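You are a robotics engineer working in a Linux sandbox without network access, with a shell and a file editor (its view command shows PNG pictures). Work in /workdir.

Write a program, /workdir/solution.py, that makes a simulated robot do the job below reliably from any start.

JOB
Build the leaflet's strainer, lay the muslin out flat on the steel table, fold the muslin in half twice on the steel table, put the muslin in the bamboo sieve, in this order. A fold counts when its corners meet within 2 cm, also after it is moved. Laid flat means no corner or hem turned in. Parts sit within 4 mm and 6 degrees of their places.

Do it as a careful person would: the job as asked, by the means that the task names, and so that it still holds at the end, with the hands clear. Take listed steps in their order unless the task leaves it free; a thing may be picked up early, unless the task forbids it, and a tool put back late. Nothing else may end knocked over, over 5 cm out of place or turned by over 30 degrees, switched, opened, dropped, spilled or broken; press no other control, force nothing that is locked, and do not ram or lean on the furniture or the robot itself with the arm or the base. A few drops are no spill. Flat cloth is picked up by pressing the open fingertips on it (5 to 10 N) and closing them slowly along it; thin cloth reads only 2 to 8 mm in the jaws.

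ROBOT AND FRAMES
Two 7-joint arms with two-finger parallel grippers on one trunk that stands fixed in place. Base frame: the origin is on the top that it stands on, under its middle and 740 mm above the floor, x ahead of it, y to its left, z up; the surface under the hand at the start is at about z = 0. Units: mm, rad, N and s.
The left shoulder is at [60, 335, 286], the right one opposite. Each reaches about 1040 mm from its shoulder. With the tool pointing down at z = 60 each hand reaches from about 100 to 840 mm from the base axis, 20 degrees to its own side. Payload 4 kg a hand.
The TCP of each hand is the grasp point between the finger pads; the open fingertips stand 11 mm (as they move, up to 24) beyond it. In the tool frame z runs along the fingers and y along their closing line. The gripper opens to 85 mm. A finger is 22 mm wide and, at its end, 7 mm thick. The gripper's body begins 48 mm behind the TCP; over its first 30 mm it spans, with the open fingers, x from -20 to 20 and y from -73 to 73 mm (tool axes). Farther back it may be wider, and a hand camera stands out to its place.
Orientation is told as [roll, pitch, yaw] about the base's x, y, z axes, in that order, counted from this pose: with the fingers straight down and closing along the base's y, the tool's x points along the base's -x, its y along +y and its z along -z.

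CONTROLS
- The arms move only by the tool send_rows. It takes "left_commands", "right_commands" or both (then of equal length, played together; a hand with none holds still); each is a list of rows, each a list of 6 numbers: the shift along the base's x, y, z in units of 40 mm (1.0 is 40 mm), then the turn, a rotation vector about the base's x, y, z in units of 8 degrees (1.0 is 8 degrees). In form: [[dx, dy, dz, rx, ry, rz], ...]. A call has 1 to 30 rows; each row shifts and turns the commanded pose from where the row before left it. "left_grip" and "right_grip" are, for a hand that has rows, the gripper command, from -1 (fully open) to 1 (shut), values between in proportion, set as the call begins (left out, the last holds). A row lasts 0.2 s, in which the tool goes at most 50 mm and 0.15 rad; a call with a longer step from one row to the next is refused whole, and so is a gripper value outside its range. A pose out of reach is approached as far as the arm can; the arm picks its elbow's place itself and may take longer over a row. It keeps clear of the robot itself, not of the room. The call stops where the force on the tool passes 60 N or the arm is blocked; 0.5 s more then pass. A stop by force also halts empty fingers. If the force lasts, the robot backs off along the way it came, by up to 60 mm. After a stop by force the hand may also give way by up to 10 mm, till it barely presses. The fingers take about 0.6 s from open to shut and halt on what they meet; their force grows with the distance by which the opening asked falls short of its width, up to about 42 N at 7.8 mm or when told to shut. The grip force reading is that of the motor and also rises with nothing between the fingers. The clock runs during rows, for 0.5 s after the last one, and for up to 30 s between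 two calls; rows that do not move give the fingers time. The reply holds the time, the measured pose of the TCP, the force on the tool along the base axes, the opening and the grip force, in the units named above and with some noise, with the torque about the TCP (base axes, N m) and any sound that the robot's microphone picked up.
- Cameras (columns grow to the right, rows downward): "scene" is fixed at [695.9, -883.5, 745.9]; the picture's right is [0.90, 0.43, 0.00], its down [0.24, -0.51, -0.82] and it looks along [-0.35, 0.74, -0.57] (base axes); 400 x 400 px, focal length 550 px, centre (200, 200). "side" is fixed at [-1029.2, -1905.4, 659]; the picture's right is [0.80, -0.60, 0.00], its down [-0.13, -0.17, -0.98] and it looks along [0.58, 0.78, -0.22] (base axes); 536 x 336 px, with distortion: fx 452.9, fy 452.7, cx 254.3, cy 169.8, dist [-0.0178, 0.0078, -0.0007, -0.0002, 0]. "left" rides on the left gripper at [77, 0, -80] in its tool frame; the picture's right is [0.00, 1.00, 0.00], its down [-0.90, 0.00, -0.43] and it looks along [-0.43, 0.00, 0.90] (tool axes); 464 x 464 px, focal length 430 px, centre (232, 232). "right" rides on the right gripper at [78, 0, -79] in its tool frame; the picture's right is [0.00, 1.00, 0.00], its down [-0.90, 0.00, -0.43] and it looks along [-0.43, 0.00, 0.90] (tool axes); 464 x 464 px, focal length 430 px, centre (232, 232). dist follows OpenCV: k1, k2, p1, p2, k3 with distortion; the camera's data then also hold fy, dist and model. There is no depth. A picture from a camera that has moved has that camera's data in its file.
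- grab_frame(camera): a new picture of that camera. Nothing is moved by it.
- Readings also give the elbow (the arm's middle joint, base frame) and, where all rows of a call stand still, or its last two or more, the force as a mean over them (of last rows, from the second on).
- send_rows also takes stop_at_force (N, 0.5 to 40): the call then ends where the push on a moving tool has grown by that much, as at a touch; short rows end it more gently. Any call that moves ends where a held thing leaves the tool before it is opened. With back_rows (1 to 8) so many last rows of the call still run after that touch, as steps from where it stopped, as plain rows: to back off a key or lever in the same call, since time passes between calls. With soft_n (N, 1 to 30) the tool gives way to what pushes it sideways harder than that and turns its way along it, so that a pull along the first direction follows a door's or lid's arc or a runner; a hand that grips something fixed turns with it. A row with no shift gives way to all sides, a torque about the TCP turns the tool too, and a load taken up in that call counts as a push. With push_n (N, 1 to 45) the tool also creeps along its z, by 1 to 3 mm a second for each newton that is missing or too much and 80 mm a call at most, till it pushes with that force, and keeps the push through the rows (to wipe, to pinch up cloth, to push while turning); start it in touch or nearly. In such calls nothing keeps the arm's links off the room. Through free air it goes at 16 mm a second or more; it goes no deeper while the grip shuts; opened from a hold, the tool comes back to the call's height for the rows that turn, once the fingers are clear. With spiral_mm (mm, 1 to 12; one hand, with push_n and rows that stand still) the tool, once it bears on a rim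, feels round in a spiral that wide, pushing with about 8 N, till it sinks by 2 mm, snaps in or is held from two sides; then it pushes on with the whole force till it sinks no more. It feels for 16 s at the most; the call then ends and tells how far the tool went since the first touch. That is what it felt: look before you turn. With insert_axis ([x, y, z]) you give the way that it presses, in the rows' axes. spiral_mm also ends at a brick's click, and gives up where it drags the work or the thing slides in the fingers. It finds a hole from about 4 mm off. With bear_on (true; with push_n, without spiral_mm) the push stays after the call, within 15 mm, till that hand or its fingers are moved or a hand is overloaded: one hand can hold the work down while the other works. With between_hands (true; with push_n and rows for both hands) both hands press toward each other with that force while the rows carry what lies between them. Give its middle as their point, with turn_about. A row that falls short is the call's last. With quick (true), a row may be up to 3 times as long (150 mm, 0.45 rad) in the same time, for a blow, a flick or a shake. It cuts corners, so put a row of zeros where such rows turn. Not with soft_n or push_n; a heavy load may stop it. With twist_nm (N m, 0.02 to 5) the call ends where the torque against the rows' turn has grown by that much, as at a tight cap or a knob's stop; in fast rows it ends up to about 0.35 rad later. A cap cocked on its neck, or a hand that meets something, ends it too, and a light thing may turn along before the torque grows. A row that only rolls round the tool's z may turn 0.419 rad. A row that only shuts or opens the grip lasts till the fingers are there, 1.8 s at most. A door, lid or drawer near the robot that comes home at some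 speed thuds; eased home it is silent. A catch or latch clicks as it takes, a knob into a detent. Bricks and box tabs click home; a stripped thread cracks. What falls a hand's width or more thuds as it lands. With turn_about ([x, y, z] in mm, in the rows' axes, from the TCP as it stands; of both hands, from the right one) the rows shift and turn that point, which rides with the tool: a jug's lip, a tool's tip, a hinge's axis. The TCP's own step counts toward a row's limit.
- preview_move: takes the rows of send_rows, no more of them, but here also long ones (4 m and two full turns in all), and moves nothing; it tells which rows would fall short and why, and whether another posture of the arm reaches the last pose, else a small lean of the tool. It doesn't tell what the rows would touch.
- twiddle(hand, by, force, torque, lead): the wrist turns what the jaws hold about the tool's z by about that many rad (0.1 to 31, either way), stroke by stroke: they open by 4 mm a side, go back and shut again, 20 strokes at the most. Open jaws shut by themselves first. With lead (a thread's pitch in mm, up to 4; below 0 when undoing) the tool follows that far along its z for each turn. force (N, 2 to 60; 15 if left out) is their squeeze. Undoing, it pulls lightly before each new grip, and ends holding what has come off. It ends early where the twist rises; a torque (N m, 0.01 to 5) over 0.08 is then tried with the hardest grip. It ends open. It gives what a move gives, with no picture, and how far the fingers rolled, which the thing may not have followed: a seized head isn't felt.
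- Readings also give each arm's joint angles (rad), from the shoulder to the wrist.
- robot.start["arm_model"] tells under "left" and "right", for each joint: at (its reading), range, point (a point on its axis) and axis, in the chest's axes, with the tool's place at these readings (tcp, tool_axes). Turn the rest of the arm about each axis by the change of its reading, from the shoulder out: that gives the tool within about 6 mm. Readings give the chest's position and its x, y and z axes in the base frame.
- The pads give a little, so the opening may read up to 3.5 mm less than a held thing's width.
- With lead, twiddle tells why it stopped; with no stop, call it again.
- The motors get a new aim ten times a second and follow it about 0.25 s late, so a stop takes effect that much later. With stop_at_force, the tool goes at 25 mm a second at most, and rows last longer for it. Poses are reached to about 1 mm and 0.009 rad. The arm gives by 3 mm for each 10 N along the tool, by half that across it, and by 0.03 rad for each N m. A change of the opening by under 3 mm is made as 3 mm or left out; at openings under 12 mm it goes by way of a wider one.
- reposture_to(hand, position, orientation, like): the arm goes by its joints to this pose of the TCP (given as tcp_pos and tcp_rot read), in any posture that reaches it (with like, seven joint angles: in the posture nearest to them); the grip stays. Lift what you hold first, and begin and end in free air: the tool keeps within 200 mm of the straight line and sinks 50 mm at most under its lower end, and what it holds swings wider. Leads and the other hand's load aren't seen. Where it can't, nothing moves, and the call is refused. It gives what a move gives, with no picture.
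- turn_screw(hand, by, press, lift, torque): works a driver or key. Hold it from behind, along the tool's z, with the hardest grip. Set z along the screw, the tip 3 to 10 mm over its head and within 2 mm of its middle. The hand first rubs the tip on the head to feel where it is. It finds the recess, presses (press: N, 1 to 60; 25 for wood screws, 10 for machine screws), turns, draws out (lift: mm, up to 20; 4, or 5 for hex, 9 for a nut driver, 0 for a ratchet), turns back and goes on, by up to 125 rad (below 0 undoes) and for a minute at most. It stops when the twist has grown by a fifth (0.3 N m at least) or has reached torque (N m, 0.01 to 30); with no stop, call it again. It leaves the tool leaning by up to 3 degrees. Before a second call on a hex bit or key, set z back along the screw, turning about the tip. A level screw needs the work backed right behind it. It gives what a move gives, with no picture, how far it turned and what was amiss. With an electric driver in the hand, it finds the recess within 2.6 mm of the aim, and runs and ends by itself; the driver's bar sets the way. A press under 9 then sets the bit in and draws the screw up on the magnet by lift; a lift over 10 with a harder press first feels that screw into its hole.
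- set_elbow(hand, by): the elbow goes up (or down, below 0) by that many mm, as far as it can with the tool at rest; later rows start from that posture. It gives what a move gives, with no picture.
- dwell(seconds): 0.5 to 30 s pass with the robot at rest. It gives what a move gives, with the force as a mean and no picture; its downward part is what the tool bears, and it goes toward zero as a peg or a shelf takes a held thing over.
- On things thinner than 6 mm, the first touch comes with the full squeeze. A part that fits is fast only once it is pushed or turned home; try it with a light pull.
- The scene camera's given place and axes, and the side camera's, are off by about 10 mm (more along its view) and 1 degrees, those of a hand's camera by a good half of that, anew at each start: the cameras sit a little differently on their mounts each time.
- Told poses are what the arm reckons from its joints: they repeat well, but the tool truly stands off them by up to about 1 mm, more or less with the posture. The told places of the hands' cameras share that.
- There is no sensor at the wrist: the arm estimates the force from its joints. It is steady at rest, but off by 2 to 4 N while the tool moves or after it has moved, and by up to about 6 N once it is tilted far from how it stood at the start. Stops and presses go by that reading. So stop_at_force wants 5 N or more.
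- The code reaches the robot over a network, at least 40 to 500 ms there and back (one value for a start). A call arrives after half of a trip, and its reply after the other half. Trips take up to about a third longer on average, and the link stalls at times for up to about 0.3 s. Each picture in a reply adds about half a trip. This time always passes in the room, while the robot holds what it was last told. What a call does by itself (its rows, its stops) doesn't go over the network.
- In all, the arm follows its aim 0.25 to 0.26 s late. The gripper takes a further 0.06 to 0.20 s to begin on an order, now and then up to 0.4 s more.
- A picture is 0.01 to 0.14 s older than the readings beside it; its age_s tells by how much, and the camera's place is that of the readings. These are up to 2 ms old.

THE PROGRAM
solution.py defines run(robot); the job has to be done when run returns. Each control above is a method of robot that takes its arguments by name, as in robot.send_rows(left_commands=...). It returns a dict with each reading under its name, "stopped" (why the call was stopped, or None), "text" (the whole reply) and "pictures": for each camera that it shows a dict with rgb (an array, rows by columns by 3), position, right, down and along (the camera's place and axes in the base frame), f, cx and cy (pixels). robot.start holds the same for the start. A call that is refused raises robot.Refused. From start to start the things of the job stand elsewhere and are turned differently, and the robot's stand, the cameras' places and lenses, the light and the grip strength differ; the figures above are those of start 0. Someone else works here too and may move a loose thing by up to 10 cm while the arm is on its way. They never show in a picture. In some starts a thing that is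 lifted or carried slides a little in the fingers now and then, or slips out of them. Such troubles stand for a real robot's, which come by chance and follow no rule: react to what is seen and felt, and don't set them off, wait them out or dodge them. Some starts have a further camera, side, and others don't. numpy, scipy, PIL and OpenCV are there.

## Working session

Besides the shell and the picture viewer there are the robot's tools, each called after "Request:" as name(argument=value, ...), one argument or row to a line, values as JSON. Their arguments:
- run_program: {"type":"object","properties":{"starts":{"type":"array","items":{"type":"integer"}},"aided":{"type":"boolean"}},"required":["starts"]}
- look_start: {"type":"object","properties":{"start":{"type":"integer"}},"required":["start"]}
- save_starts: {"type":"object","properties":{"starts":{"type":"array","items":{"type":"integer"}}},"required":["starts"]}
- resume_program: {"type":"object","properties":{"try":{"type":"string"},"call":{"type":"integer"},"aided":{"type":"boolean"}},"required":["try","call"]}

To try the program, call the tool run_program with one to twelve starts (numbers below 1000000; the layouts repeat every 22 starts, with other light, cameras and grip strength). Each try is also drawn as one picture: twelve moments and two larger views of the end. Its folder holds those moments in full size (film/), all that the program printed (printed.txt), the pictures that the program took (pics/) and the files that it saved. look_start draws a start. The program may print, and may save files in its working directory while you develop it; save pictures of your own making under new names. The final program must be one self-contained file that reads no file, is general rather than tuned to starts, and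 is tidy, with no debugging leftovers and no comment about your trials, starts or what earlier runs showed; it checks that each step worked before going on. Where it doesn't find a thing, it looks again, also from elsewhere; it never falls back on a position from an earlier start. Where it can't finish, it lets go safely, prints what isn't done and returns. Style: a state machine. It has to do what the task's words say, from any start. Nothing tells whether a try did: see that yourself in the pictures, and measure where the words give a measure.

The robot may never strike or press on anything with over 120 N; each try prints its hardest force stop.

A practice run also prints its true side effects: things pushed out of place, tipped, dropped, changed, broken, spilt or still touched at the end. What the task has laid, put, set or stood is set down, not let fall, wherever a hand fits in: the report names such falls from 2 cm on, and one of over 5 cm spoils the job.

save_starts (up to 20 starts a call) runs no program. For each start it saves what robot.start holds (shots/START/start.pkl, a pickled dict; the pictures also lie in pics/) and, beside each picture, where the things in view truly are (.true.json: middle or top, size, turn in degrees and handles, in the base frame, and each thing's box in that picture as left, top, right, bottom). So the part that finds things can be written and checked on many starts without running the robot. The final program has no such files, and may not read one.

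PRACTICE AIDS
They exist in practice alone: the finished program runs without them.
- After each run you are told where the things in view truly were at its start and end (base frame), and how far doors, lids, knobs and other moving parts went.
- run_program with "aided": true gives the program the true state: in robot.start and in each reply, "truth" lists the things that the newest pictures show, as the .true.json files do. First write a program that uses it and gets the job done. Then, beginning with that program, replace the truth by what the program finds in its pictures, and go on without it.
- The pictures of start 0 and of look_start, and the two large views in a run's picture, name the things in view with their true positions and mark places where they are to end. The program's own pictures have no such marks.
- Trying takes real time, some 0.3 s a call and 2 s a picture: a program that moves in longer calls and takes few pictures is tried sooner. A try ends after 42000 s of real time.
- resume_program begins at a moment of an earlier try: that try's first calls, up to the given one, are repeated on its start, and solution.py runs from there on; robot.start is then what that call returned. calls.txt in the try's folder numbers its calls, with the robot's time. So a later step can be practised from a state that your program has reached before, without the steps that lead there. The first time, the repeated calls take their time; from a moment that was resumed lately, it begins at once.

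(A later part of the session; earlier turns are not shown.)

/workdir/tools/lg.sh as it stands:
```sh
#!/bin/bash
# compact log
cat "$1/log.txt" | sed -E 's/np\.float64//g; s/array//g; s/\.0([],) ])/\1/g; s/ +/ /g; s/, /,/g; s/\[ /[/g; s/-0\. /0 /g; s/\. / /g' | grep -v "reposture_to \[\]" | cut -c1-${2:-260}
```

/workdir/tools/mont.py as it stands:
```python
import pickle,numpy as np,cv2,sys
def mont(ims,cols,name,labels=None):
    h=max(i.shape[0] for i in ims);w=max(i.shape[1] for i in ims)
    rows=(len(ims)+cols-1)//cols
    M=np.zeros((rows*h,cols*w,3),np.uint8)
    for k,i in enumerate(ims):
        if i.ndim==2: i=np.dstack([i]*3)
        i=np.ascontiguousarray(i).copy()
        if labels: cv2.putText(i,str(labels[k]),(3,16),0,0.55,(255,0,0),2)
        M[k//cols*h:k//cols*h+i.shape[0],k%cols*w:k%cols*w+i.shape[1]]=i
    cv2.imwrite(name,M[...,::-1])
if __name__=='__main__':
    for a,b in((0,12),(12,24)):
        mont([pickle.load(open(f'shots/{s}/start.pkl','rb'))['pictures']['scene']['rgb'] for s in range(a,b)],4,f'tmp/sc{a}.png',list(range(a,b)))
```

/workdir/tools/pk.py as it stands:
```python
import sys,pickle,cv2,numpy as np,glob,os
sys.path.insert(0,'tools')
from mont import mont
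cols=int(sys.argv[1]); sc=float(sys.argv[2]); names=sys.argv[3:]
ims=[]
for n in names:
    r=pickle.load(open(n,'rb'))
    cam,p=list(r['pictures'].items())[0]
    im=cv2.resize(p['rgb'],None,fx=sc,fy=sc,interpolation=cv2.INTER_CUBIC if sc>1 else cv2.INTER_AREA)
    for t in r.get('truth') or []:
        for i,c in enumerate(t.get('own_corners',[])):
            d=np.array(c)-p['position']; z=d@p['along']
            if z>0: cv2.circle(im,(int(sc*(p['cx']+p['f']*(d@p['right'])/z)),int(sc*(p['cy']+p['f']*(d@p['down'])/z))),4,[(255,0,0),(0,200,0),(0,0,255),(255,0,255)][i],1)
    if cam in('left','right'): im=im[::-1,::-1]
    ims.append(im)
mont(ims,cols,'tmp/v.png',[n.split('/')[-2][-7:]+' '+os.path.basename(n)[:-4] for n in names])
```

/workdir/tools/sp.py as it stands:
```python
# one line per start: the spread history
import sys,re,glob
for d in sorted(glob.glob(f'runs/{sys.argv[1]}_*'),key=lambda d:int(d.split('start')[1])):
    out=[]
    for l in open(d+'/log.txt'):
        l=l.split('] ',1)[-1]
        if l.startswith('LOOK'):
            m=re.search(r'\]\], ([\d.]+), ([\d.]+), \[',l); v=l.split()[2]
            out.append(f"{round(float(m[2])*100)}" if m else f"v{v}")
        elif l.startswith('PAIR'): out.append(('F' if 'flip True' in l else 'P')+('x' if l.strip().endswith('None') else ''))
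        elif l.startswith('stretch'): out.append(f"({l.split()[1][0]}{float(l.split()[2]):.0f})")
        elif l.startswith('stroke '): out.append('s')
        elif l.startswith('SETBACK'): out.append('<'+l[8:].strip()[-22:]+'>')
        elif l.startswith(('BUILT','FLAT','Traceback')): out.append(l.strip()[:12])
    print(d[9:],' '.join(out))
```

Request:
run_program(
  starts=[22,24,25,26,27,28,29,30,31,32,33,34],
  aided=true,
)

```text
start 22: the program ran to its end; ended at 683 s after 277 calls; force stops 0; side effects: none; picture: runs/034_start22/film.png
truly, at the start (base frame, mm): sieve batten middle [520.0, 203.0, 13.0], turned -94.0 degrees; sieve batten middle [342.0, 234.0, 13.0], turned -103.0 degrees; bamboo sieve middle [162.0, 147.0, 21.0], turned 3.0 degrees; muslin middle [270.0, -79.0, 14.0], its own corners [[385.0, -83.0, 1.0], [323.0, -18.0, 2.0], [193.0, -106.0, 1.0], [182.0, -171.0, 1.0]], 24% lying open; bamboo sieve top [162.0, 147.0, 4.0], turned -177.0 degrees; strainer leaflet middle [612.0, -175.0, 133.0], turned -95.0 degrees; light switch rocker middle [735.0, 150.0, 453.0], turned to 7.0 degrees (shut -7.0, open 7.0); blue syrup pan middle [340.0, -370.0, 38.0], turned 0.0 degrees
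truly, at the end (base frame, mm): sieve batten middle [338.0, -425.0, 79.0], turned 0.0 degrees; sieve batten middle [341.0, -314.0, 79.0], turned 179.0 degrees; bamboo sieve middle [340.0, -369.0, 104.0], turned -1.0 degrees; muslin middle [323.0, -334.0, 97.0], its own corners [[280.0, -329.0, 88.0], [290.0, -330.0, 88.0], [321.0, -320.0, 89.0], [338.0, -355.0, 88.0]], 19% lying open; bamboo sieve top [340.0, -369.0, 87.0], turned 179.0 degrees; blue syrup pan middle [340.0, -369.0, 38.0], turned 0.0 degrees; strainer leaflet middle [613.0, -175.0, 133.0], turned -95.0 degrees; light switch rocker middle [735.0, 150.0, 453.0], turned to 7.0 degrees (shut -7.0, open 7.0)
truly, parts that move: light switch rocker turns from -7 (shut) to 7 (open) degrees: 7 at the start, 7 to 7 on the way, 7 at the end
FLAT True 6

start 24: the program ran to its end; ended at 728 s after 305 calls; force stops 0; side effects: none; picture: runs/034_start24/film.png
truly, at the start (base frame, mm): sieve batten middle [411.0, 173.0, 13.0], turned -99.0 degrees; sieve batten middle [571.0, 226.0, 13.0], turned -63.0 degrees; bamboo sieve middle [206.0, 151.0, 21.0], turned -90.0 degrees; muslin middle [327.0, -89.0, 14.0], its own corners [[438.0, -74.0, 1.0], [353.0, -16.0, 1.0], [257.0, -122.0, 2.0], [345.0, -202.0, 2.0]], 23% lying open; steel table top [320.0, -55.0, 0.0], turned 90.0 degrees; bamboo sieve top [206.0, 151.0, 4.0], turned 90.0 degrees; strainer leaflet middle [595.0, -178.0, 133.0], turned -95.0 degrees; light switch rocker middle [735.0, 150.0, 453.0], turned to 7.0 degrees (shut -7.0, open 7.0); blue syrup pan middle [340.0, -370.0, 38.0], turned 0.0 degrees
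truly, at the end (base frame, mm): sieve batten middle [341.0, -425.0, 79.0], turned 180.0 degrees; sieve batten middle [340.0, -314.0, 79.0], turned 0.0 degrees; bamboo sieve middle [341.0, -370.0, 104.0], turned -90.0 degrees; muslin middle [324.0, 194.0, 2.0], its own corners [[546.0, 192.0, 3.0], [328.0, 415.0, 3.0], [113.0, 199.0, 13.0], [321.0, -24.0, 5.0]], 96% lying open; steel table top [320.0, -55.0, 0.0], turned 90.0 degrees; bamboo sieve top [341.0, -370.0, 87.0], turned 180.0 degrees
truly, parts that move: light switch rocker turns from -7 (shut) to 7 (open) degrees: 7 at the start, 7 to 7 on the way, 7 at the end
FLAT True 9
EXC the muslin is not between the fingers

start 25: the program ran to its end; ended at 581 s after 265 calls; force stops 0; side effects: none; picture: runs/034_start25/film.png
truly, at the start (base frame, mm): sieve batten middle [441.0, 201.0, 13.0], turned -97.0 degrees; sieve batten middle [594.0, 263.0, 13.0], turned -97.0 degrees; bamboo sieve middle [253.0, 229.0, 21.0], turned 81.0 degrees; muslin middle [241.0, -55.0, 17.0], its own corners [[346.0, -100.0, 1.0], [317.0, -2.0, 1.0], [139.0, -34.0, 1.0], [206.0, -158.0, 1.0]], 23% lying open; steel table top [320.0, -55.0, 0.0], turned 90.0 degrees; bamboo sieve top [253.0, 229.0, 4.0], turned -99.0 degrees; strainer leaflet middle [590.0, -122.0, 133.0], turned -89.0 degrees; light switch rocker middle [735.0, 150.0, 453.0], turned to 7.0 degrees (shut -7.0, open 7.0); blue syrup pan middle [340.0, -370.0, 38.0], turned 0.0 degrees
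truly, at the end (base frame, mm): sieve batten middle [339.0, -424.0, 79.0], turned 180.0 degrees; sieve batten middle [342.0, -314.0, 79.0], turned 180.0 degrees; bamboo sieve middle [340.0, -367.0, 104.0], turned 90.0 degrees; muslin middle [328.0, -380.0, 93.0], its own corners [[404.0, -305.0, 88.0], [394.0, -315.0, 89.0], [388.0, -299.0, 102.0], [383.0, -295.0, 94.0]], 23% lying open; steel table top [320.0, -55.0, 0.0], turned 90.0 degrees; bamboo sieve top [340.0, -367.0, 87.0], turned 180.0 degrees; blue syrup pan middle [340.0, -369.0, 38.0], turned 0.0 degrees; strainer leaflet middle [592.0, -122.0, 133.0], turned -90.0 degrees; light switch rocker middle [735.0, 150.0, 453.0], turned to 7.0 degrees (shut -7.0, open 7.0)
truly, parts that move: light switch rocker turns from -7 (shut) to 7 (open) degrees: 7 at the start, 7 to 7 on the way, 7 at the end
FLAT True 5

start 26: the program ran to its end; ended at 1027 s after 375 calls; force stops 0; side effects: none; picture: runs/034_start26/film.png
truly, at the start (base frame, mm): sieve batten middle [460.0, 294.0, 13.0], turned -87.0 degrees; sieve batten middle [596.0, 264.0, 13.0], turned -66.0 degrees; bamboo sieve middle [284.0, 243.0, 21.0], turned 165.0 degrees; muslin middle [324.0, -47.0, 14.0], its own corners [[443.0, -45.0, 1.0], [369.0, 4.0, 1.0], [231.0, -73.0, 1.0], [270.0, -164.0, 1.0]], 26% lying open; steel table top [320.0, -4.0, 0.0], turned 90.0 degrees; bamboo sieve top [284.0, 243.0, 4.0], turned -15.0 degrees; strainer leaflet middle [591.0, -132.0, 133.0], turned -88.0 degrees; blue syrup pan middle [340.0, -320.0, 38.0], turned 0.0 degrees; light switch rocker middle [734.0, 200.0, 453.0], turned to 7.0 degrees (shut -7.0, open 7.0)
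truly, at the end (base frame, mm): sieve batten middle [340.0, -375.0, 79.0], turned 0.0 degrees; sieve batten middle [341.0, -264.0, 79.0], turned 0.0 degrees; bamboo sieve middle [341.0, -320.0, 104.0], turned -180.0 degrees; muslin middle [298.0, 122.0, 2.0], its own corners [[434.0, 292.0, 1.0], [442.0, 6.0, 2.0], [158.0, -50.0, 6.0], [146.0, 254.0, 7.0]], 95% lying open; steel table top [320.0, -4.0, 0.0], turned 90.0 degrees; bamboo sieve top [341.0, -320.0, 87.0], turned -180.0 degrees; light switch rocker middle [734.0, 200.0, 453.0], turned to 7.0 degrees (shut -7.0, open 7.0); strainer leaflet middle [594.0, -133.0, 133.0], turned -89.0 degrees
truly, parts that move: light switch rocker turns from -7 (shut) to 7 (open) degrees: 7 at the start, 7 to 7 on the way, 7 at the end
FLAT False 12

start 27: the program ran to its end; ended at 766 s after 322 calls; force stops 0; side effects: none; picture: runs/034_start27/film.png
truly, at the start (base frame, mm): sieve batten middle [433.0, 271.0, 13.0], turned -93.0 degrees; sieve batten middle [573.0, 263.0, 13.0], turned -107.0 degrees; bamboo sieve middle [277.0, 225.0, 21.0], turned 8.0 degrees; muslin middle [345.0, -60.0, 15.0], its own corners [[461.0, -95.0, 3.0], [402.0, -29.0, 1.0], [254.0, -65.0, 1.0], [276.0, -157.0, 1.0]], 25% lying open; steel table top [320.0, -4.0, 0.0], turned 90.0 degrees; bamboo sieve top [277.0, 225.0, 4.0], turned -172.0 degrees; strainer leaflet middle [576.0, -129.0, 133.0], turned -91.0 degrees; blue syrup pan middle [340.0, -320.0, 38.0], turned 0.0 degrees
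truly, at the end (base frame, mm): sieve batten middle [340.0, -375.0, 79.0], turned 0.0 degrees; sieve batten middle [339.0, -265.0, 79.0], turned -180.0 degrees; bamboo sieve middle [340.0, -320.0, 104.0], turned 0.0 degrees; muslin middle [308.0, -32.0, 4.0], its own corners [[463.0, 21.0, 4.0], [446.0, -81.0, 11.0], [158.0, -104.0, 6.0], [166.0, 53.0, 5.0]], 53% lying open; steel table top [320.0, -4.0, 0.0], turned 90.0 degrees; bamboo sieve top [340.0, -320.0, 87.0], turned -180.0 degrees; strainer leaflet middle [577.0, -130.0, 133.0], turned -91.0 degrees
FLAT False 12

start 28: the program ran to its end; ended at 728 s after 283 calls; force stops 0; side effects: none; picture: runs/034_start28/film.png
truly, at the start (base frame, mm): sieve batten middle [459.0, 272.0, 13.0], turned -90.0 degrees; sieve batten middle [621.0, 278.0, 13.0], turned -93.0 degrees; bamboo sieve middle [248.0, 205.0, 21.0], turned 9.0 degrees; muslin middle [382.0, -44.0, 13.0], its own corners [[496.0, -64.0, 1.0], [445.0, 15.0, 2.0], [317.0, -115.0, 1.0], [361.0, -145.0, 1.0]], 23% lying open; steel table top [320.0, -4.0, 0.0], turned 90.0 degrees; bamboo sieve top [248.0, 205.0, 4.0], turned -171.0 degrees; strainer leaflet middle [612.0, -137.0, 133.0], turned -88.0 degrees; light switch rocker middle [734.0, 200.0, 453.0], turned to 7.0 degrees (shut -7.0, open 7.0); blue syrup pan middle [340.0, -320.0, 38.0], turned 0.0 degrees
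truly, at the end (base frame, mm): sieve batten middle [341.0, -375.0, 79.0], turned 0.0 degrees; sieve batten middle [340.0, -265.0, 79.0], turned -180.0 degrees; bamboo sieve middle [340.0, -319.0, 104.0], turned 0.0 degrees; muslin middle [278.0, -69.0, 8.0], its own corners [[468.0, -120.0, 2.0], [244.0, -11.0, 1.0], [190.0, -48.0, 18.0], [279.0, 25.0, 1.0]], 37% lying open; steel table top [320.0, -4.0, 0.0], turned 90.0 degrees; bamboo sieve top [340.0, -319.0, 87.0], turned -180.0 degrees; light switch rocker middle [734.0, 200.0, 453.0], turned to 7.0 degrees (shut -7.0, open 7.0); strainer leaflet middle [612.0, -137.0, 133.0], turned -88.0 degrees
truly, parts that move: light switch rocker turns from -7 (shut) to 7 (open) degrees: 7 at the start, 7 to 7 on the way, 7 at the end
FLAT False 12

start 29: the program ran to its end; ended at 882 s after 373 calls; force stops 0; side effects: none; picture: runs/034_start29/film.png
truly, at the start (base frame, mm): sieve batten middle [474.0, 302.0, 13.0], turned -90.0 degrees; sieve batten middle [592.0, 279.0, 13.0], turned 89.0 degrees; bamboo sieve middle [295.0, 264.0, 21.0], turned 170.0 degrees; muslin middle [302.0, -28.0, 11.0], its own corners [[416.0, -55.0, 1.0], [367.0, 20.0, 2.0], [212.0, -26.0, 1.0], [192.0, -158.0, 1.0]], 30% lying open; steel table top [320.0, -4.0, 0.0], turned 90.0 degrees; bamboo sieve top [295.0, 264.0, 4.0], turned -10.0 degrees; strainer leaflet middle [593.0, -94.0, 133.0], turned -91.0 degrees; light switch rocker middle [735.0, 200.0, 453.0], turned to 7.0 degrees (shut -7.0, open 7.0); blue syrup pan middle [340.0, -320.0, 38.0], turned 0.0 degrees
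truly, at the end (base frame, mm): sieve batten middle [340.0, -375.0, 79.0], turned 0.0 degrees; sieve batten middle [340.0, -265.0, 79.0], turned 0.0 degrees; bamboo sieve middle [340.0, -320.0, 104.0], turned -180.0 degrees; muslin middle [344.0, 52.0, 2.0], its own corners [[215.0, -113.0, 1.0], [181.0, 195.0, 5.0], [443.0, 208.0, 11.0], [446.0, -74.0, 1.0]], 85% lying open; steel table top [320.0, -4.0, 0.0], turned 90.0 degrees; bamboo sieve top [340.0, -320.0, 87.0], turned -180.0 degrees; light switch rocker middle [735.0, 200.0, 453.0], turned to 7.0 degrees (shut -7.0, open 7.0); strainer leaflet middle [598.0, -97.0, 133.0], turned -91.0 degrees
truly, parts that move: light switch rocker turns from -7 (shut) to 7 (open) degrees: 7 at the start, 7 to 7 on the way, 7 at the end
FLAT False 12

start 30: the program ran to its end; ended at 881 s after 355 calls; force stops 0; side effects: none; picture: runs/034_start30/film.png
truly, at the start (base frame, mm): sieve batten middle [455.0, 307.0, 13.0], turned -90.0 degrees; sieve batten middle [605.0, 271.0, 13.0], turned -72.0 degrees; bamboo sieve middle [269.0, 246.0, 21.0], turned 28.0 degrees; muslin middle [327.0, -68.0, 15.0], its own corners [[445.0, -82.0, 1.0], [393.0, -8.0, 1.0], [276.0, -82.0, 4.0], [253.0, -160.0, 1.0]], 24% lying open; steel table top [320.0, -4.0, 0.0], turned 90.0 degrees; bamboo sieve top [269.0, 246.0, 4.0], turned -152.0 degrees; strainer leaflet middle [608.0, -121.0, 133.0], turned -95.0 degrees; blue syrup pan middle [340.0, -320.0, 38.0], turned 0.0 degrees; light switch rocker middle [734.0, 200.0, 453.0], turned to 7.0 degrees (shut -7.0, open 7.0)
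truly, at the end (base frame, mm): sieve batten middle [340.0, -375.0, 79.0], turned 0.0 degrees; sieve batten middle [341.0, -265.0, 79.0], turned 0.0 degrees; bamboo sieve middle [340.0, -318.0, 104.0], turned 0.0 degrees; muslin middle [360.0, 158.0, 2.0], its own corners [[155.0, 97.0, 4.0], [283.0, 322.0, 15.0], [541.0, 180.0, 12.0], [412.0, -17.0, 1.0]], 86% lying open; steel table top [320.0, -4.0, 0.0], turned 90.0 degrees; bamboo sieve top [340.0, -318.0, 87.0], turned -180.0 degrees; light switch rocker middle [734.0, 200.0, 453.0], turned to 7.0 degrees (shut -7.0, open 7.0); strainer leaflet middle [608.0, -121.0, 133.0], turned -95.0 degrees
truly, parts that move: light switch rocker turns from -7 (shut) to 7 (open) degrees: 7 at the start, 7 to 7 on the way, 7 at the end
FLAT False 12

start 31: the program ran to its end; ended at 831 s after 361 calls; force stops 0; side effects: none; picture: runs/034_start31/film.png
truly, at the start (base frame, mm): sieve batten middle [466.0, 250.0, 13.0], turned -90.0 degrees; sieve batten middle [602.0, 236.0, 13.0], turned 137.0 degrees; bamboo sieve middle [284.0, 208.0, 21.0], turned 72.0 degrees; muslin middle [299.0, -77.0, 16.0], its own corners [[401.0, -110.0, 1.0], [358.0, -21.0, 2.0], [204.0, -40.0, 4.0], [217.0, -161.0, 1.0]], 21% lying open; steel table top [320.0, -55.0, 0.0], turned 90.0 degrees; bamboo sieve top [284.0, 208.0, 4.0], turned -108.0 degrees; strainer leaflet middle [620.0, -114.0, 133.0], turned -93.0 degrees; light switch rocker middle [735.0, 150.0, 453.0], turned to 7.0 degrees (shut -7.0, open 7.0); blue syrup pan middle [340.0, -370.0, 38.0], turned 0.0 degrees
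truly, at the end (base frame, mm): sieve batten middle [341.0, -425.0, 79.0], turned 0.0 degrees; sieve batten middle [340.0, -315.0, 79.0], turned -180.0 degrees; bamboo sieve middle [341.0, -369.0, 104.0], turned 90.0 degrees; muslin middle [310.0, 20.0, 2.0], its own corners [[186.0, -58.0, 1.0], [448.0, -74.0, 2.0], [464.0, 167.0, 1.0], [182.0, 138.0, 15.0]], 84% lying open; steel table top [320.0, -55.0, 0.0], turned 90.0 degrees; bamboo sieve top [341.0, -369.0, 87.0], turned -180.0 degrees; light switch rocker middle [735.0, 150.0, 453.0], turned to 7.0 degrees (shut -7.0, open 7.0); strainer leaflet middle [631.0, -114.0, 133.0], turned -95.0 degrees
truly, parts that move: light switch rocker turns from -7 (shut) to 7 (open) degrees: 7 at the start, 7 to 7 on the way, 7 at the end
FLAT False 12

start 32: the program ran to its end; ended at 767 s after 341 calls; force stops 0; side effects: none; picture: runs/034_start32/film.png
truly, at the start (base frame, mm): sieve batten middle [448.0, 312.0, 13.0], turned -98.0 degrees; sieve batten middle [594.0, 312.0, 13.0], turned -66.0 degrees; bamboo sieve middle [244.0, 220.0, 21.0], turned 95.0 degrees; muslin middle [380.0, -42.0, 16.0], its own corners [[486.0, -92.0, 1.0], [465.0, 6.0, 2.0], [295.0, -72.0, 1.0], [322.0, -144.0, 1.0]], 24% lying open; steel table top [320.0, -4.0, 0.0], turned 90.0 degrees; bamboo sieve top [244.0, 220.0, 4.0], turned -85.0 degrees; strainer leaflet middle [600.0, -118.0, 133.0], turned -83.0 degrees; light switch rocker middle [735.0, 200.0, 453.0], turned to 7.0 degrees (shut -7.0, open 7.0); blue syrup pan middle [340.0, -320.0, 38.0], turned 0.0 degrees
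truly, at the end (base frame, mm): sieve batten middle [340.0, -375.0, 79.0], turned 0.0 degrees; sieve batten middle [340.0, -264.0, 79.0], turned 0.0 degrees; bamboo sieve middle [340.0, -319.0, 104.0], turned 89.0 degrees; muslin middle [342.0, -304.0, 93.0], its own corners [[279.0, -361.0, 91.0], [298.0, -378.0, 95.0], [295.0, -391.0, 91.0], [272.0, -352.0, 92.0]], 24% lying open; steel table top [320.0, -4.0, 0.0], turned 90.0 degrees; bamboo sieve top [340.0, -319.0, 87.0], turned 179.0 degrees; blue syrup pan middle [340.0, -320.0, 38.0], turned 0.0 degrees; light switch rocker middle [735.0, 200.0, 453.0], turned to 7.0 degrees (shut -7.0, open 7.0); strainer leaflet middle [603.0, -118.0, 133.0], turned -84.0 degrees
truly, parts that move: light switch rocker turns from -7 (shut) to 7 (open) degrees: 7 at the start, 7 to 7 on the way, 7 at the end
FLAT True 8

start 33: the program ran to its end; ended at 796 s after 347 calls; force stops 0; side effects: none; picture: runs/034_start33/film.png
truly, at the start (base frame, mm): sieve batten middle [460.0, 290.0, 13.0], turned -88.0 degrees; sieve batten middle [575.0, 210.0, 13.0], turned -91.0 degrees; bamboo sieve middle [311.0, 260.0, 21.0], turned 3.0 degrees; muslin middle [349.0, 15.0, 15.0], its own corners [[467.0, -4.0, 4.0], [419.0, 71.0, 1.0], [286.0, -18.0, 1.0], [314.0, -83.0, 3.0]], 24% lying open; steel table top [320.0, -4.0, 0.0], turned 90.0 degrees; bamboo sieve top [311.0, 260.0, 4.0], turned -177.0 degrees; strainer leaflet middle [605.0, -160.0, 133.0], turned -92.0 degrees; light switch rocker middle [734.0, 200.0, 453.0], turned to 7.0 degrees (shut -7.0, open 7.0); blue syrup pan middle [340.0, -320.0, 38.0], turned 0.0 degrees
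truly, at the end (base frame, mm): sieve batten middle [340.0, -266.0, 79.0], turned 0.0 degrees; sieve batten middle [340.0, -376.0, 79.0], turned 0.0 degrees; bamboo sieve middle [340.0, -320.0, 104.0], turned 0.0 degrees; muslin middle [362.0, 71.0, 2.0], its own corners [[235.0, 228.0, 16.0], [230.0, -63.0, 19.0], [460.0, -81.0, 13.0], [448.0, 193.0, 5.0]], 80% lying open; steel table top [320.0, -4.0, 0.0], turned 90.0 degrees; bamboo sieve top [340.0, -320.0, 87.0], turned 180.0 degrees; light switch rocker middle [734.0, 200.0, 453.0], turned to 7.0 degrees (shut -7.0, open 7.0); strainer leaflet middle [605.0, -160.0, 133.0], turned -92.0 degrees
truly, parts that move: light switch rocker turns from -7 (shut) to 7 (open) degrees: 7 at the start, 7 to 7 on the way, 7 at the end
FLAT False 12

start 34: the program ran to its end; ended at 520 s after 236 calls; force stops 0; side effects: none; picture: runs/034_start34/film.png
truly, at the start (base frame, mm): sieve batten middle [495.0, 222.0, 13.0], turned -89.0 degrees; sieve batten middle [628.0, 295.0, 13.0], turned -80.0 degrees; bamboo sieve middle [269.0, 219.0, 21.0], turned -100.0 degrees; muslin middle [258.0, -27.0, 16.0], its own corners [[380.0, 12.0, 2.0], [315.0, 80.0, 2.0], [193.0, -60.0, 1.0], [263.0, -137.0, 1.0]], 27% lying open; steel table top [320.0, -4.0, 0.0], turned 90.0 degrees; bamboo sieve top [269.0, 219.0, 4.0], turned 80.0 degrees; strainer leaflet middle [602.0, -176.0, 133.0], turned -91.0 degrees; light switch rocker middle [734.0, 200.0, 453.0], turned to 7.0 degrees (shut -7.0, open 7.0); blue syrup pan middle [340.0, -320.0, 38.0], turned 0.0 degrees
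truly, at the end (base frame, mm): sieve batten middle [340.0, -374.0, 79.0], turned 0.0 degrees; sieve batten middle [340.0, -264.0, 79.0], turned 0.0 degrees; bamboo sieve middle [340.0, -318.0, 104.0], turned -89.0 degrees; muslin middle [346.0, -325.0, 92.0], its own corners [[268.0, -273.0, 88.0], [269.0, -273.0, 92.0], [276.0, -255.0, 93.0], [277.0, -259.0, 109.0]], 25% lying open; steel table top [320.0, -4.0, 0.0], turned 90.0 degrees; bamboo sieve top [340.0, -318.0, 87.0], turned -179.0 degrees; blue syrup pan middle [340.0, -319.0, 38.0], turned 0.0 degrees; strainer leaflet middle [602.0, -176.0, 133.0], turned -91.0 degrees; light switch rocker middle [734.0, 200.0, 453.0], turned to 7.0 degrees (shut -7.0, open 7.0)
truly, parts that move: light switch rocker turns from -7 (shut) to 7 (open) degrees: 7 at the start, 7 to 7 on the way, 7 at the end
FLAT True 3
```

```bash
cd /workdir; python3 tools/sp.py 034; grep -h "examine\|tip over" runs/034_*/log.txt | cut -d']' -f2 | tr '\n' ' '; grep -h "close up" runs/034_*/log.txt | cut -d'p' -f2 | tr '\n' ','
```

```text
start22 BUILT 24 P <ot between the fingers> 26 P (T259) 78 P <ot between the fingers> 81 P (T268) 88 P (T274) 94 s s s s s s 96 FLAT True 6 49 27
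start24 BUILT 23 P (T256) 74 P (T240) 89 s s s s 88 F (T274) 84 F (F286) 74 F (F286) 80 s s s <muslin is out of reach> s s s s 82 F (T256) 87 s s s s s 96 FLAT True 9 Traceback (m
start25 BUILT 23 P (T268) 64 P (T267) 86 P (F283) 85 F (T251) 83 s <muslin is out of reach> s s s 96 FLAT True 5 49 25
start26 BUILT 26 P (T184) 64 F (T147) 74 F (F282) 86 s s s s s s s 94 F (T274) 69 F (F287) 67 F (T262) 81 s s s s s 86 F (T275) 83 s s s s s 95 F (F281) 81 s s s s s 95 FLAT False 1
start27 BUILT 25 P (F288) 83 F <ot between the fingers> 85 F (T239) 82 s <muslin is out of reach> <muslin is out of reach> s s s 87 F (F282) 76 F (T270) 62 F (F282) 62 F (T277) 64 F (F285) 67 F (F288) 66 F (F282) 63 F (F279) 53 FLAT False 1
start28 BUILT 23 P (T159) 63 F (T210) 75 F <s now the measured one> 20 P (F288) 36 P (F286) 39 P (F287) 39 P (F287) 41 P (F286) 41 P (F287) 42 P (F287) 39 P (F288) 40 P (F287) 37 FLAT False 1
start29 <ot between the fingers> BUILT 30 P (T251) 80 P (F282) 93 s <muslin is out of reach> s s 94 F (T272) 87 F (F284) 89 s s s s s s s 93 F <ot between the fingers> 92 F (T235) 82 <muslin is out of reach> s s s s 83 F (T274) 87 <muslin is out of reach> s s s s 95 F (T268) 85 FLAT False 1
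start30 BUILT 24 P (T228) 75 F (T252) 83 s s s s s 97 F (T259) 88 <muslin is out of reach> s s s s 88 F (F282) 76 F (F281) 76 F (F282) 85 s s s s s s s 94 F (F283) 85 s s s s s 95 F (F283) 86 FLAT False 1
start31 BUILT 21 P (T221) 79 P (T272) 94 s s s s 79 F (F285) 81 F (F287) 72 F (T268) 81 s s <muslin is out of reach> <muslin is out of reach> s s 93 F (T276) 84 <muslin is out of reach> s s s s 96 F (T277) 82 s s s s s 91 F (T246) 84 FLAT False 1
start32 BUILT 24 P (T220) 70 P (T219) 89 s s <muslin is out of reach> s 92 F (F281) 84 F (F284) 79 s s <muslin is out of reach> s s 83 F (F282) 85 s s s s s 95 FLAT True 8 50 27
start33 BUILT 24 P (T164) 58 P (T272) 81 P (T271) 80 F (T266) 77 F (T257) 83 <muslin is out of reach> s s s s 93 F (T267) 76 F (T259) 82 <muslin is out of reach> s s s s s 87 F (T270) 80 s s s s s s 86 Fx F (T268) 80 FLAT False 1
start34 BUILT 27 P (T232) 76 F (F283) 86 s s s s 97 FLAT True 3 50 26
 examine [194.  187.5 137.  137.2  examine [192.  182.3 135.5 141.4  examine [100.  examine [197.5 181.8 128.7 133.3  examine [194.3 168.  132.3 141.3  examine [100.  examine [198.3 182.8 129.4 137.1  examine [193.7 182.7 130.9 141.1  examine [100.  examine [184.4 176.7 126.7 127.   examine [194.4 169.4 130.9 134.3  examine [79.8  examine [173.8 165.4 118.4 120.7  examine [196.9 184.7 127.4 138.9  examine [100.  examine [192.5 179.7 129.  132.6  examine [198.4 192.8 139.4 150.4  examine [100.  examine [198.4 189.2 143.4 150.1  examine [197.5 186.2 132.1 146.   examine [196.3 185.  137.2 146.3  examine [100.  examine [192.5 183.  132.4 141.5  examine [197.8 193.2 140.  152.9  examine [100.  examine [195.5 180.3 128.3 134.1  examine [192.4 180.2 141.5 145.   examine [100.  examine [194.6 181.8 127.5 141.2  examine [198.5 189.7 137.7 140.3  examine [100.  examine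 [180.4 141.6 102.1 102.5  examine [186.9 180.2 130.5 131.5  examine [100.  examine [196.5 180.8 128.2 134.7  examine [197.  185.7 132.2 145.9  examine [100.  0.77 0.99, 0.72 0.99, 0.29 1.0, 0.76 0.99, 0.71 0.99, 0.3 1.0, 0.76 0.97, 0.68 0.85, 0.27 1.0, 0.67 0.87, 0.73 0.97, 0.26 1.0, 0.73 0.98, 0.7 0.98, 0.26 1.0, 0.65 0.94, 0.76 0.99, 0.25 1.0, 0.66 0.88, 0.71 0.99, 0.7 0.99, 0.26 1.0, 0.66 0.85, 0.76 0.99, 0.25 1.0, 0.69 0.9, 0.72 0.98, 0.25 1.0, 0.66 0.84, 0.74 0.9, 0.26 1.0, 0.7 1.0, 0.65 0.98, 0.25 1.0, 0.73 0.99, 0.73 0.96, 0.23 1.0,
```

```bash
cd /workdir; python3 tools/looks.py 9 2.2 runs/034_start26:3:12 runs/034_start27:1:10 runs/034_start29:2:11 runs/034_start30:2:11 runs/034_start31:2:11 runs/034_start33:3:12 runs/034_start28:1:10
```

```text
(no output)
```

View /workdir/tmp/v.png

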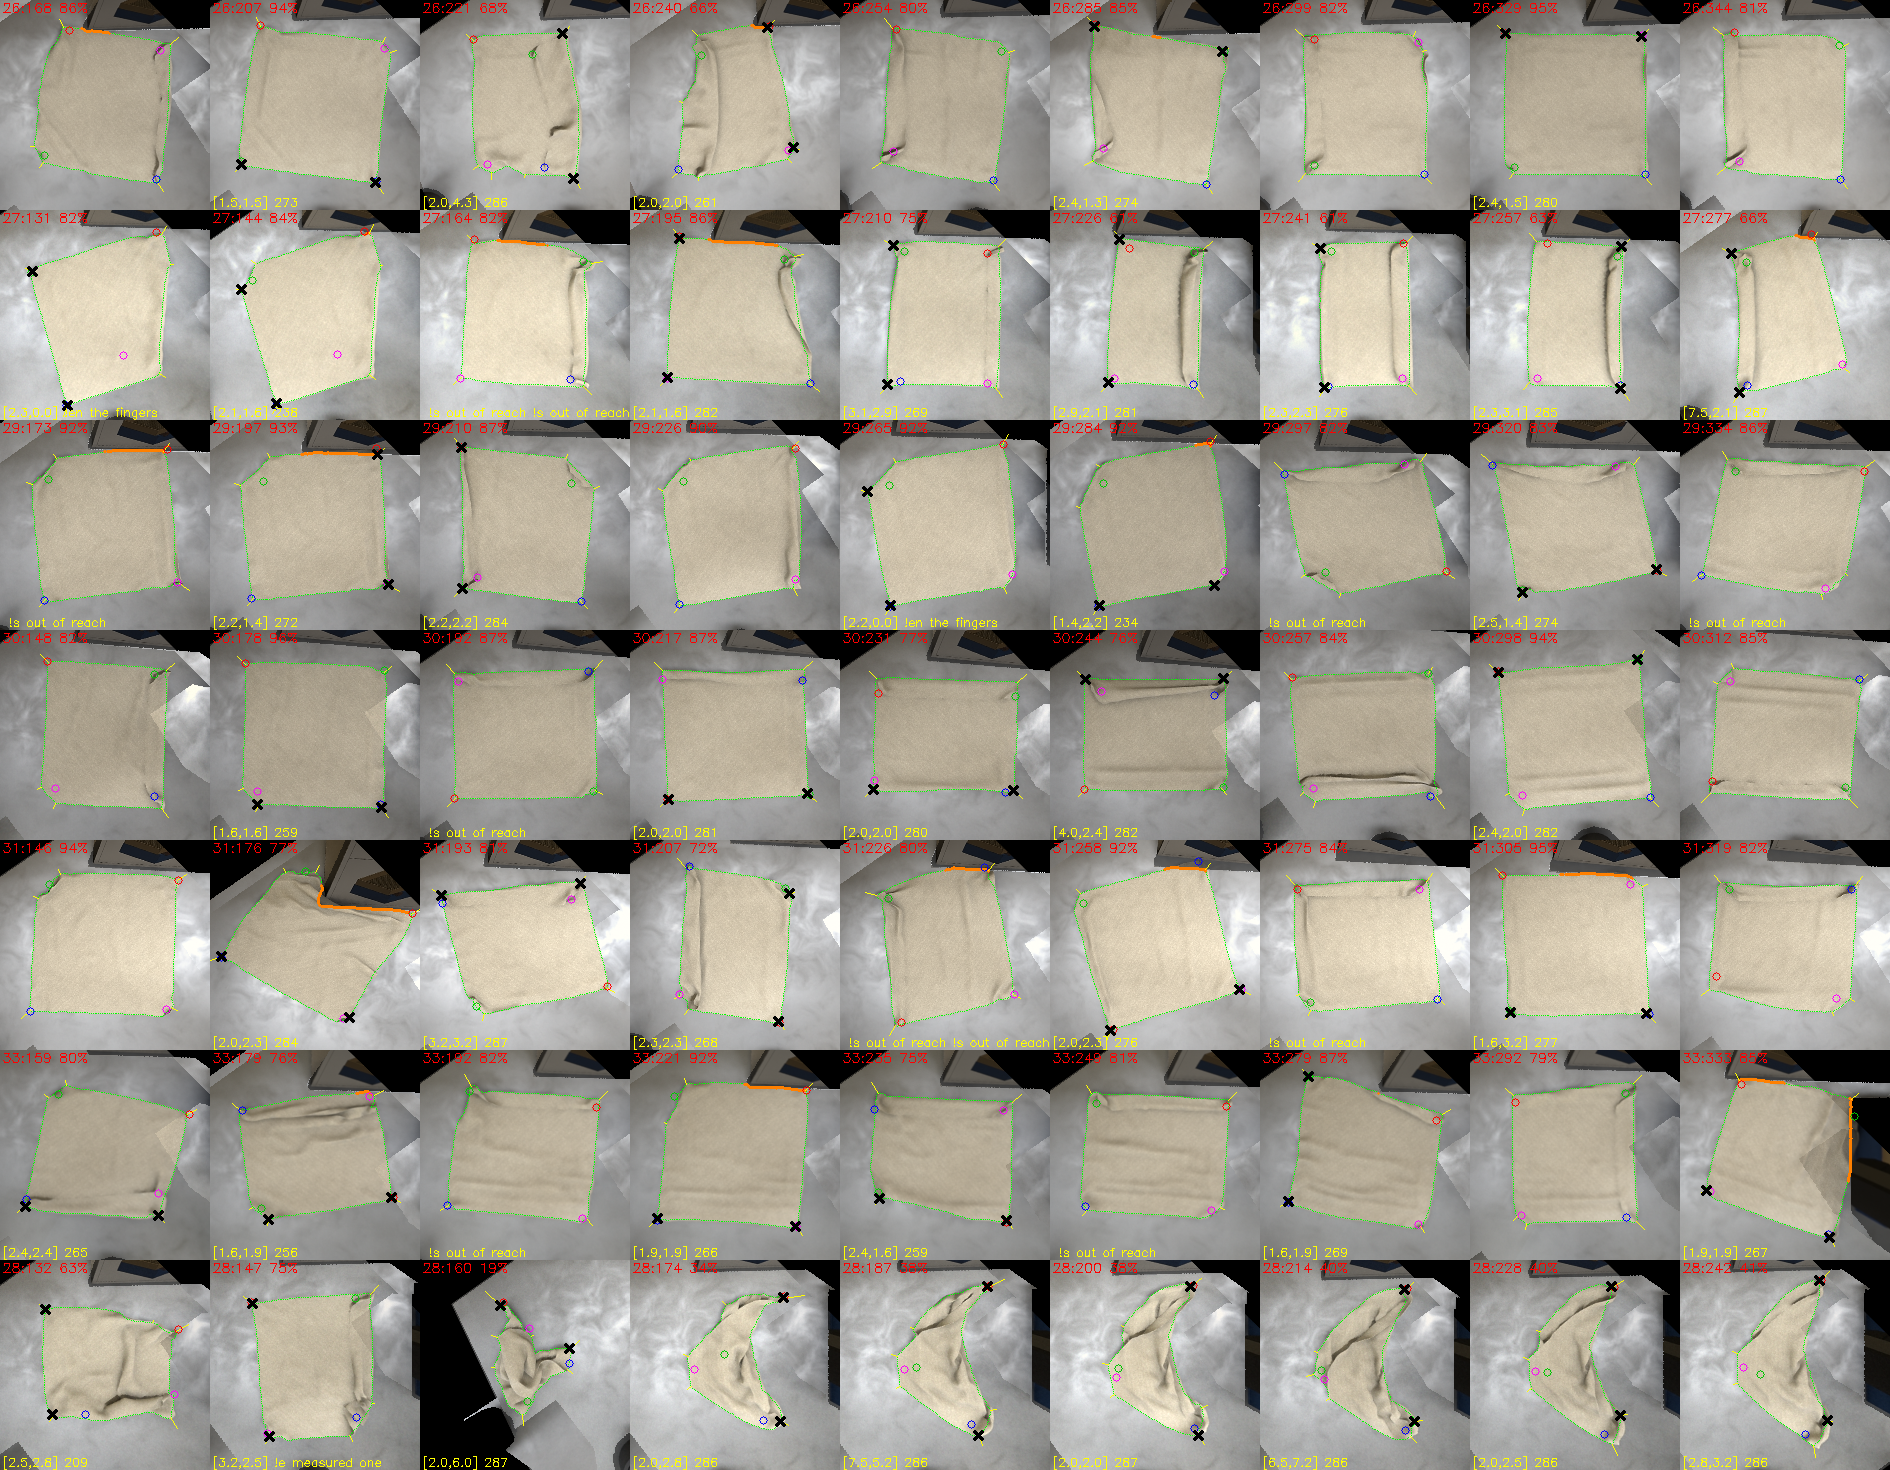

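```bash
cd /workdir; cat > tools/fo.sh <<'E'
#!/bin/bash
for d in "$@"; do echo $d; tools/lg.sh $d 900 | sed -n '/FLAT/,$p' | sed -E "s/ r[0-9]+\]/]/; s/ t[0-9]+\]/]/; s/\{'(right|left)': \(\[.*//; s/\{'side.*'short': ([0-9]+).*/short \1/; s/'side.*'limit': 4\}//; s/^(\[[0-9]+\] LOOK [^(]*)\(.*/\1/; s/'//g" | grep -v "FLAT\|END" | cut -c1-200; done
E
chmod +x tools/fo.sh; tools/fo.sh runs/034_start{22,24,25,32,34}
```

```text
runs/034_start22
[215] FOLD 0.18 1 ((right,left),(90,270)) [508.5 197.7] short 28
[219] near hems {right: (-4.99),left: (-4.39)}
[222] pinched [1.6,1.6]
[226] far hems {right: (-16.29),left: (-18.39)} [([[499,-104,7],[481,-69,62],[196,-52,46],[189,-93,1]],62,0.49,[61,68,286,299,310,310])]
[233] up [([[499,-105,6],[491,-100,4],[194,-72,18],[189,-94,1]],19,0.49,[10,28,299,302,307,310])]
[237] LOOK 2 0.47 [308.5 150.9 315.4 151.2] [3.1 1.6 3 8.5] [347.6 -21.6] [
[237] FOLD 2.82 3 ((left,right),(270,90)) [184.7 61.2] short 16
[240] near hems {left: (-7.09),right: (-9.79)}
[243] pinched [2.6,2.6]
[247] far hems {left: (-0.09),right: (-0.99)} [([[481,-111,7],[473,-107,5],[451,-68,69],[441,-99,60]],78,0.25,[9,34,64,67,78,81])]
[254] up [([[487,-113,6],[485,-109,5],[507,-82,1],[493,-95,25]],25,0.27,[5,26,27,31,35,37])]
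[257] LOOK 2 0.26 [161.6 181.8 162.6 139.2] [1.2 22.3 2.4 5.5] [422.1 -35.4] [
[257] STOW {by: open, facing -1 [inf,(0.78),(0.66),(0.82),(0.38),(2.05),(3.75),inf] ((right,left),(270,90)) 
[260] near hems {right: (14.20),left: (-3.79)}
[263] pinched [0,4.8]
[265] hanging [([[266,-313,192],[271,-313,200],[270,-294,220],[298,-305,223]],326,0.1,[9,28,30,34,36,45])]
[268] down [([[280,-329,88],[290,-330,88],[321,-320,89],[338,-355,88]],137,0.18,[10,33,39,42,54,64])]
[272] up [([[280,-329,88],[290,-330,88],[321,-320,89],[338,-355,88]],138,0.19,[10,33,39,42,54,64])]
runs/034_start24
[295] FOLD 0.13 1 ((left,right),(270,270)) [340.4 414.7] short 28
[298] near hems {left: (13.90),right: (-13.09)}
[301] pinched [0,1.7]
[305] Traceback (most recent call last): File "solution.py",line 1592,in run M.fold(range(4),dict(side=14,bite=28,opening=34,roll=2,short=int(rng.choice([28,20])),z=7,tilt=25,sweep=35,rise=0,arc=0.37,
runs/034_start25
[202] FOLD 0.8 0 ((right,left),(90,90)) [149.1 -83.9] short 20
[205] near hems {right: (1.00),left: (0.40)}
[208] pinched [1.6,2.1]
[212] far hems {right: (-0.54),left: (-0.39)} [([[112,161,69],[99,203,8],[391,277,2],[387,230,59]],69,0.49,[74,75,284,294,301,309])]
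[219] up [([[87,200,1],[97,209,5],[389,284,1],[379,271,10]],15,0.49,[14,19,289,301,302,313])]
[223] LOOK 2 0.48 [317.2 153.8 310.7 150.9] [4.4 5.7 0.4 8.9] [251.6 169 ] [
[223] FOLD 2.04 1 ((right,left),(90,90)) [426.1 134 ] short 16
[226] near hems {right: (-0.19),left: (0.40)}
[229] pinched [2.9,2.1]
[233] far hems {right: (2.60),left: (-2.64)} [([[97,202,1],[108,212,5],[137,211,56],[144,202,67]],67,0.25,[15,16,59,69,72,81])]
[240] up [([[70,194,1],[82,206,2],[69,193,18],[62,193,7]],20,0.25,[10,13,17,17,24,24])]
[243] LOOK 2 0.24 [155.4 154 154.1 153 ] [3.5 2 0.6 6 ] [160.7 147.5] [
[243] STOW {by: crease, facing 1 [inf,(1.32),(1.54),inf] ((right,left),(270,90)) 
[246] near hems {right: (2.80),left: (1.30)}
[249] pinched [3.6,3.9]
[252] hanging [([[412,-272,180],[396,-271,176],[395,-255,187],[391,-263,173]],325,0.07,[10,17,17,19,24,25])]
[255] down [([[404,-306,88],[395,-316,89],[388,-302,103],[383,-296,94]],115,0.22,[12,13,21,22,24,24])]
[259] up [([[404,-305,88],[394,-315,89],[388,-299,102],[383,-295,94]],122,0.23,[10,14,21,22,23,24])]
runs/034_start32
[279] FOLD 0.33 3 ((right,left),(270,270)) [142.5 -154.5] short 20
[283] near hems {right: (-8.59),left: (0.10)}
[286] pinched [1.5,1.5]
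[290] far hems {right: (-1.59),left: (-17.79)} [([[110,140,8],[413,148,1],[424,123,56],[141,91,48]],61,0.5,[61,70,282,285,303,318])]
[297] up [([[110,148,8],[414,147,1],[432,150,9],[135,144,14]],14,0.5,[20,26,279,297,304,322])]
[301] LOOK 2 0.49 [314 153.6 323.2 155.3] [3.6 2.1 15.8 5 ] [272.1 80.3] [
[301] FOLD 2.21 1 ((right,left),(270,90)) [437.4 6.8] short 16
[304] near hems {right: (-4.09),left: (1.60)}
[307] pinched [3.2,1.5]
[311] far hems {right: (2.90),left: (1.40)} [([[122,151,8],[171,137,49],[172,133,50],[149,148,14]],64,0.25,[4,28,43,45,65,68])]
[318] up [([[112,151,5],[114,134,14],[100,133,12],[133,155,7]],19,0.27,[14,19,21,23,29,40])]
[321] LOOK 2 0.26 [163.9 160 172.2 154.7] [7.6 2.2 5 19.8] [180.1 78.6] [
[321] STOW {by: open, facing -0.05 [inf,(0.76),inf,(3.47),inf,(1.34),inf,(1.34)] ((left,right),(270,270)) 
[324] near hems {left: (-6.79),right: (-8.29)}
[327] pinched [7.6,3.2]
[330] hanging [([[411,-368,276],[426,-381,305],[428,-393,304],[410,-355,275]],330,0.09,[12,13,35,41,43,51])]
[333] down [([[290,-362,92],[309,-378,95],[313,-388,92],[282,-353,92]],130,0.2,[11,12,25,35,37,47])]
[337] up [([[279,-361,91],[298,-378,95],[295,-391,91],[272,-352,92]],113,0.24,[11,14,26,34,37,45])]
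runs/034_start34
[172] FOLD 0.16 1 ((right,left),(90,270)) [581 102.4] short 28
[175] near hems {right: (-9.19),left: (-0.19)}
[178] pinched [6.3,2]
[182] far hems {right: None,left: None} [([[194,170,54],[382,-51,68],[350,-100,6],[148,135,1]],68,0.5,[78,85,290,306,310,315])]
[189] up [([[162,144,13],[350,-88,5],[346,-102,6],[147,135,2]],17,0.5,[15,21,299,302,307,309])]
[194] LOOK 2 0.48 [317.7 152.9 308.9 152.7] [5.6 5.1 1.3 2.7] [309.6 67.5] [
[194] FOLD 0.56 1 ((left,right),(270,270)) [268.3 240.5] short 24
[197] near hems {left: (-1.99),right: (-3.79)}
[200] pinched [5,2.3]
[204] far hems {left: (2.45),right: (-1.89)} [([[330,-36,64],[339,-77,5],[336,-92,6],[314,-45,58]],70,0.26,[15,19,67,72,73,81])]
[211] up [([[359,-77,3],[346,-86,9],[338,-94,6],[340,-83,14]],21,0.26,[8,12,14,17,23,27])]
[214] LOOK 2 0.24 [158.8 148 158.3 154.3] [7.9 2.5 2.7 1.4] [351.9 10.9] [
[214] STOW {by: crease, facing 1 [inf,inf,(1.39),(2.58)] ((right,left),(90,270)) 
[218] near hems {right: (-1.39),left: (2.20)}
[221] pinched [4.3,4.3]
[224] hanging [([[252,-279,178],[249,-281,174],[247,-271,169],[226,-261,194]],331,0.07,[5,11,13,34,35,36])]
[227] down [([[269,-274,88],[269,-274,92],[276,-257,93],[277,-260,109]],120,0.21,[4,16,18,19,23,26])]
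[231] up [([[268,-273,88],[269,-273,92],[276,-255,93],[277,-259,109]],116,0.25,[4,17,19,20,23,27])]
```

```bash
cd /workdir; R=runs/034_start; python3 tools/pk.py 4 1 ${R}22/p23[23].pkl ${R}25/p21[89].pkl ${R}32/p29[67].pkl ${R}34/p18[89].pkl ${R}25/p239.pkl ${R}32/p317.pkl ${R}34/p210.pkl ${R}34/p211.pkl
```

```text
(no output)
```

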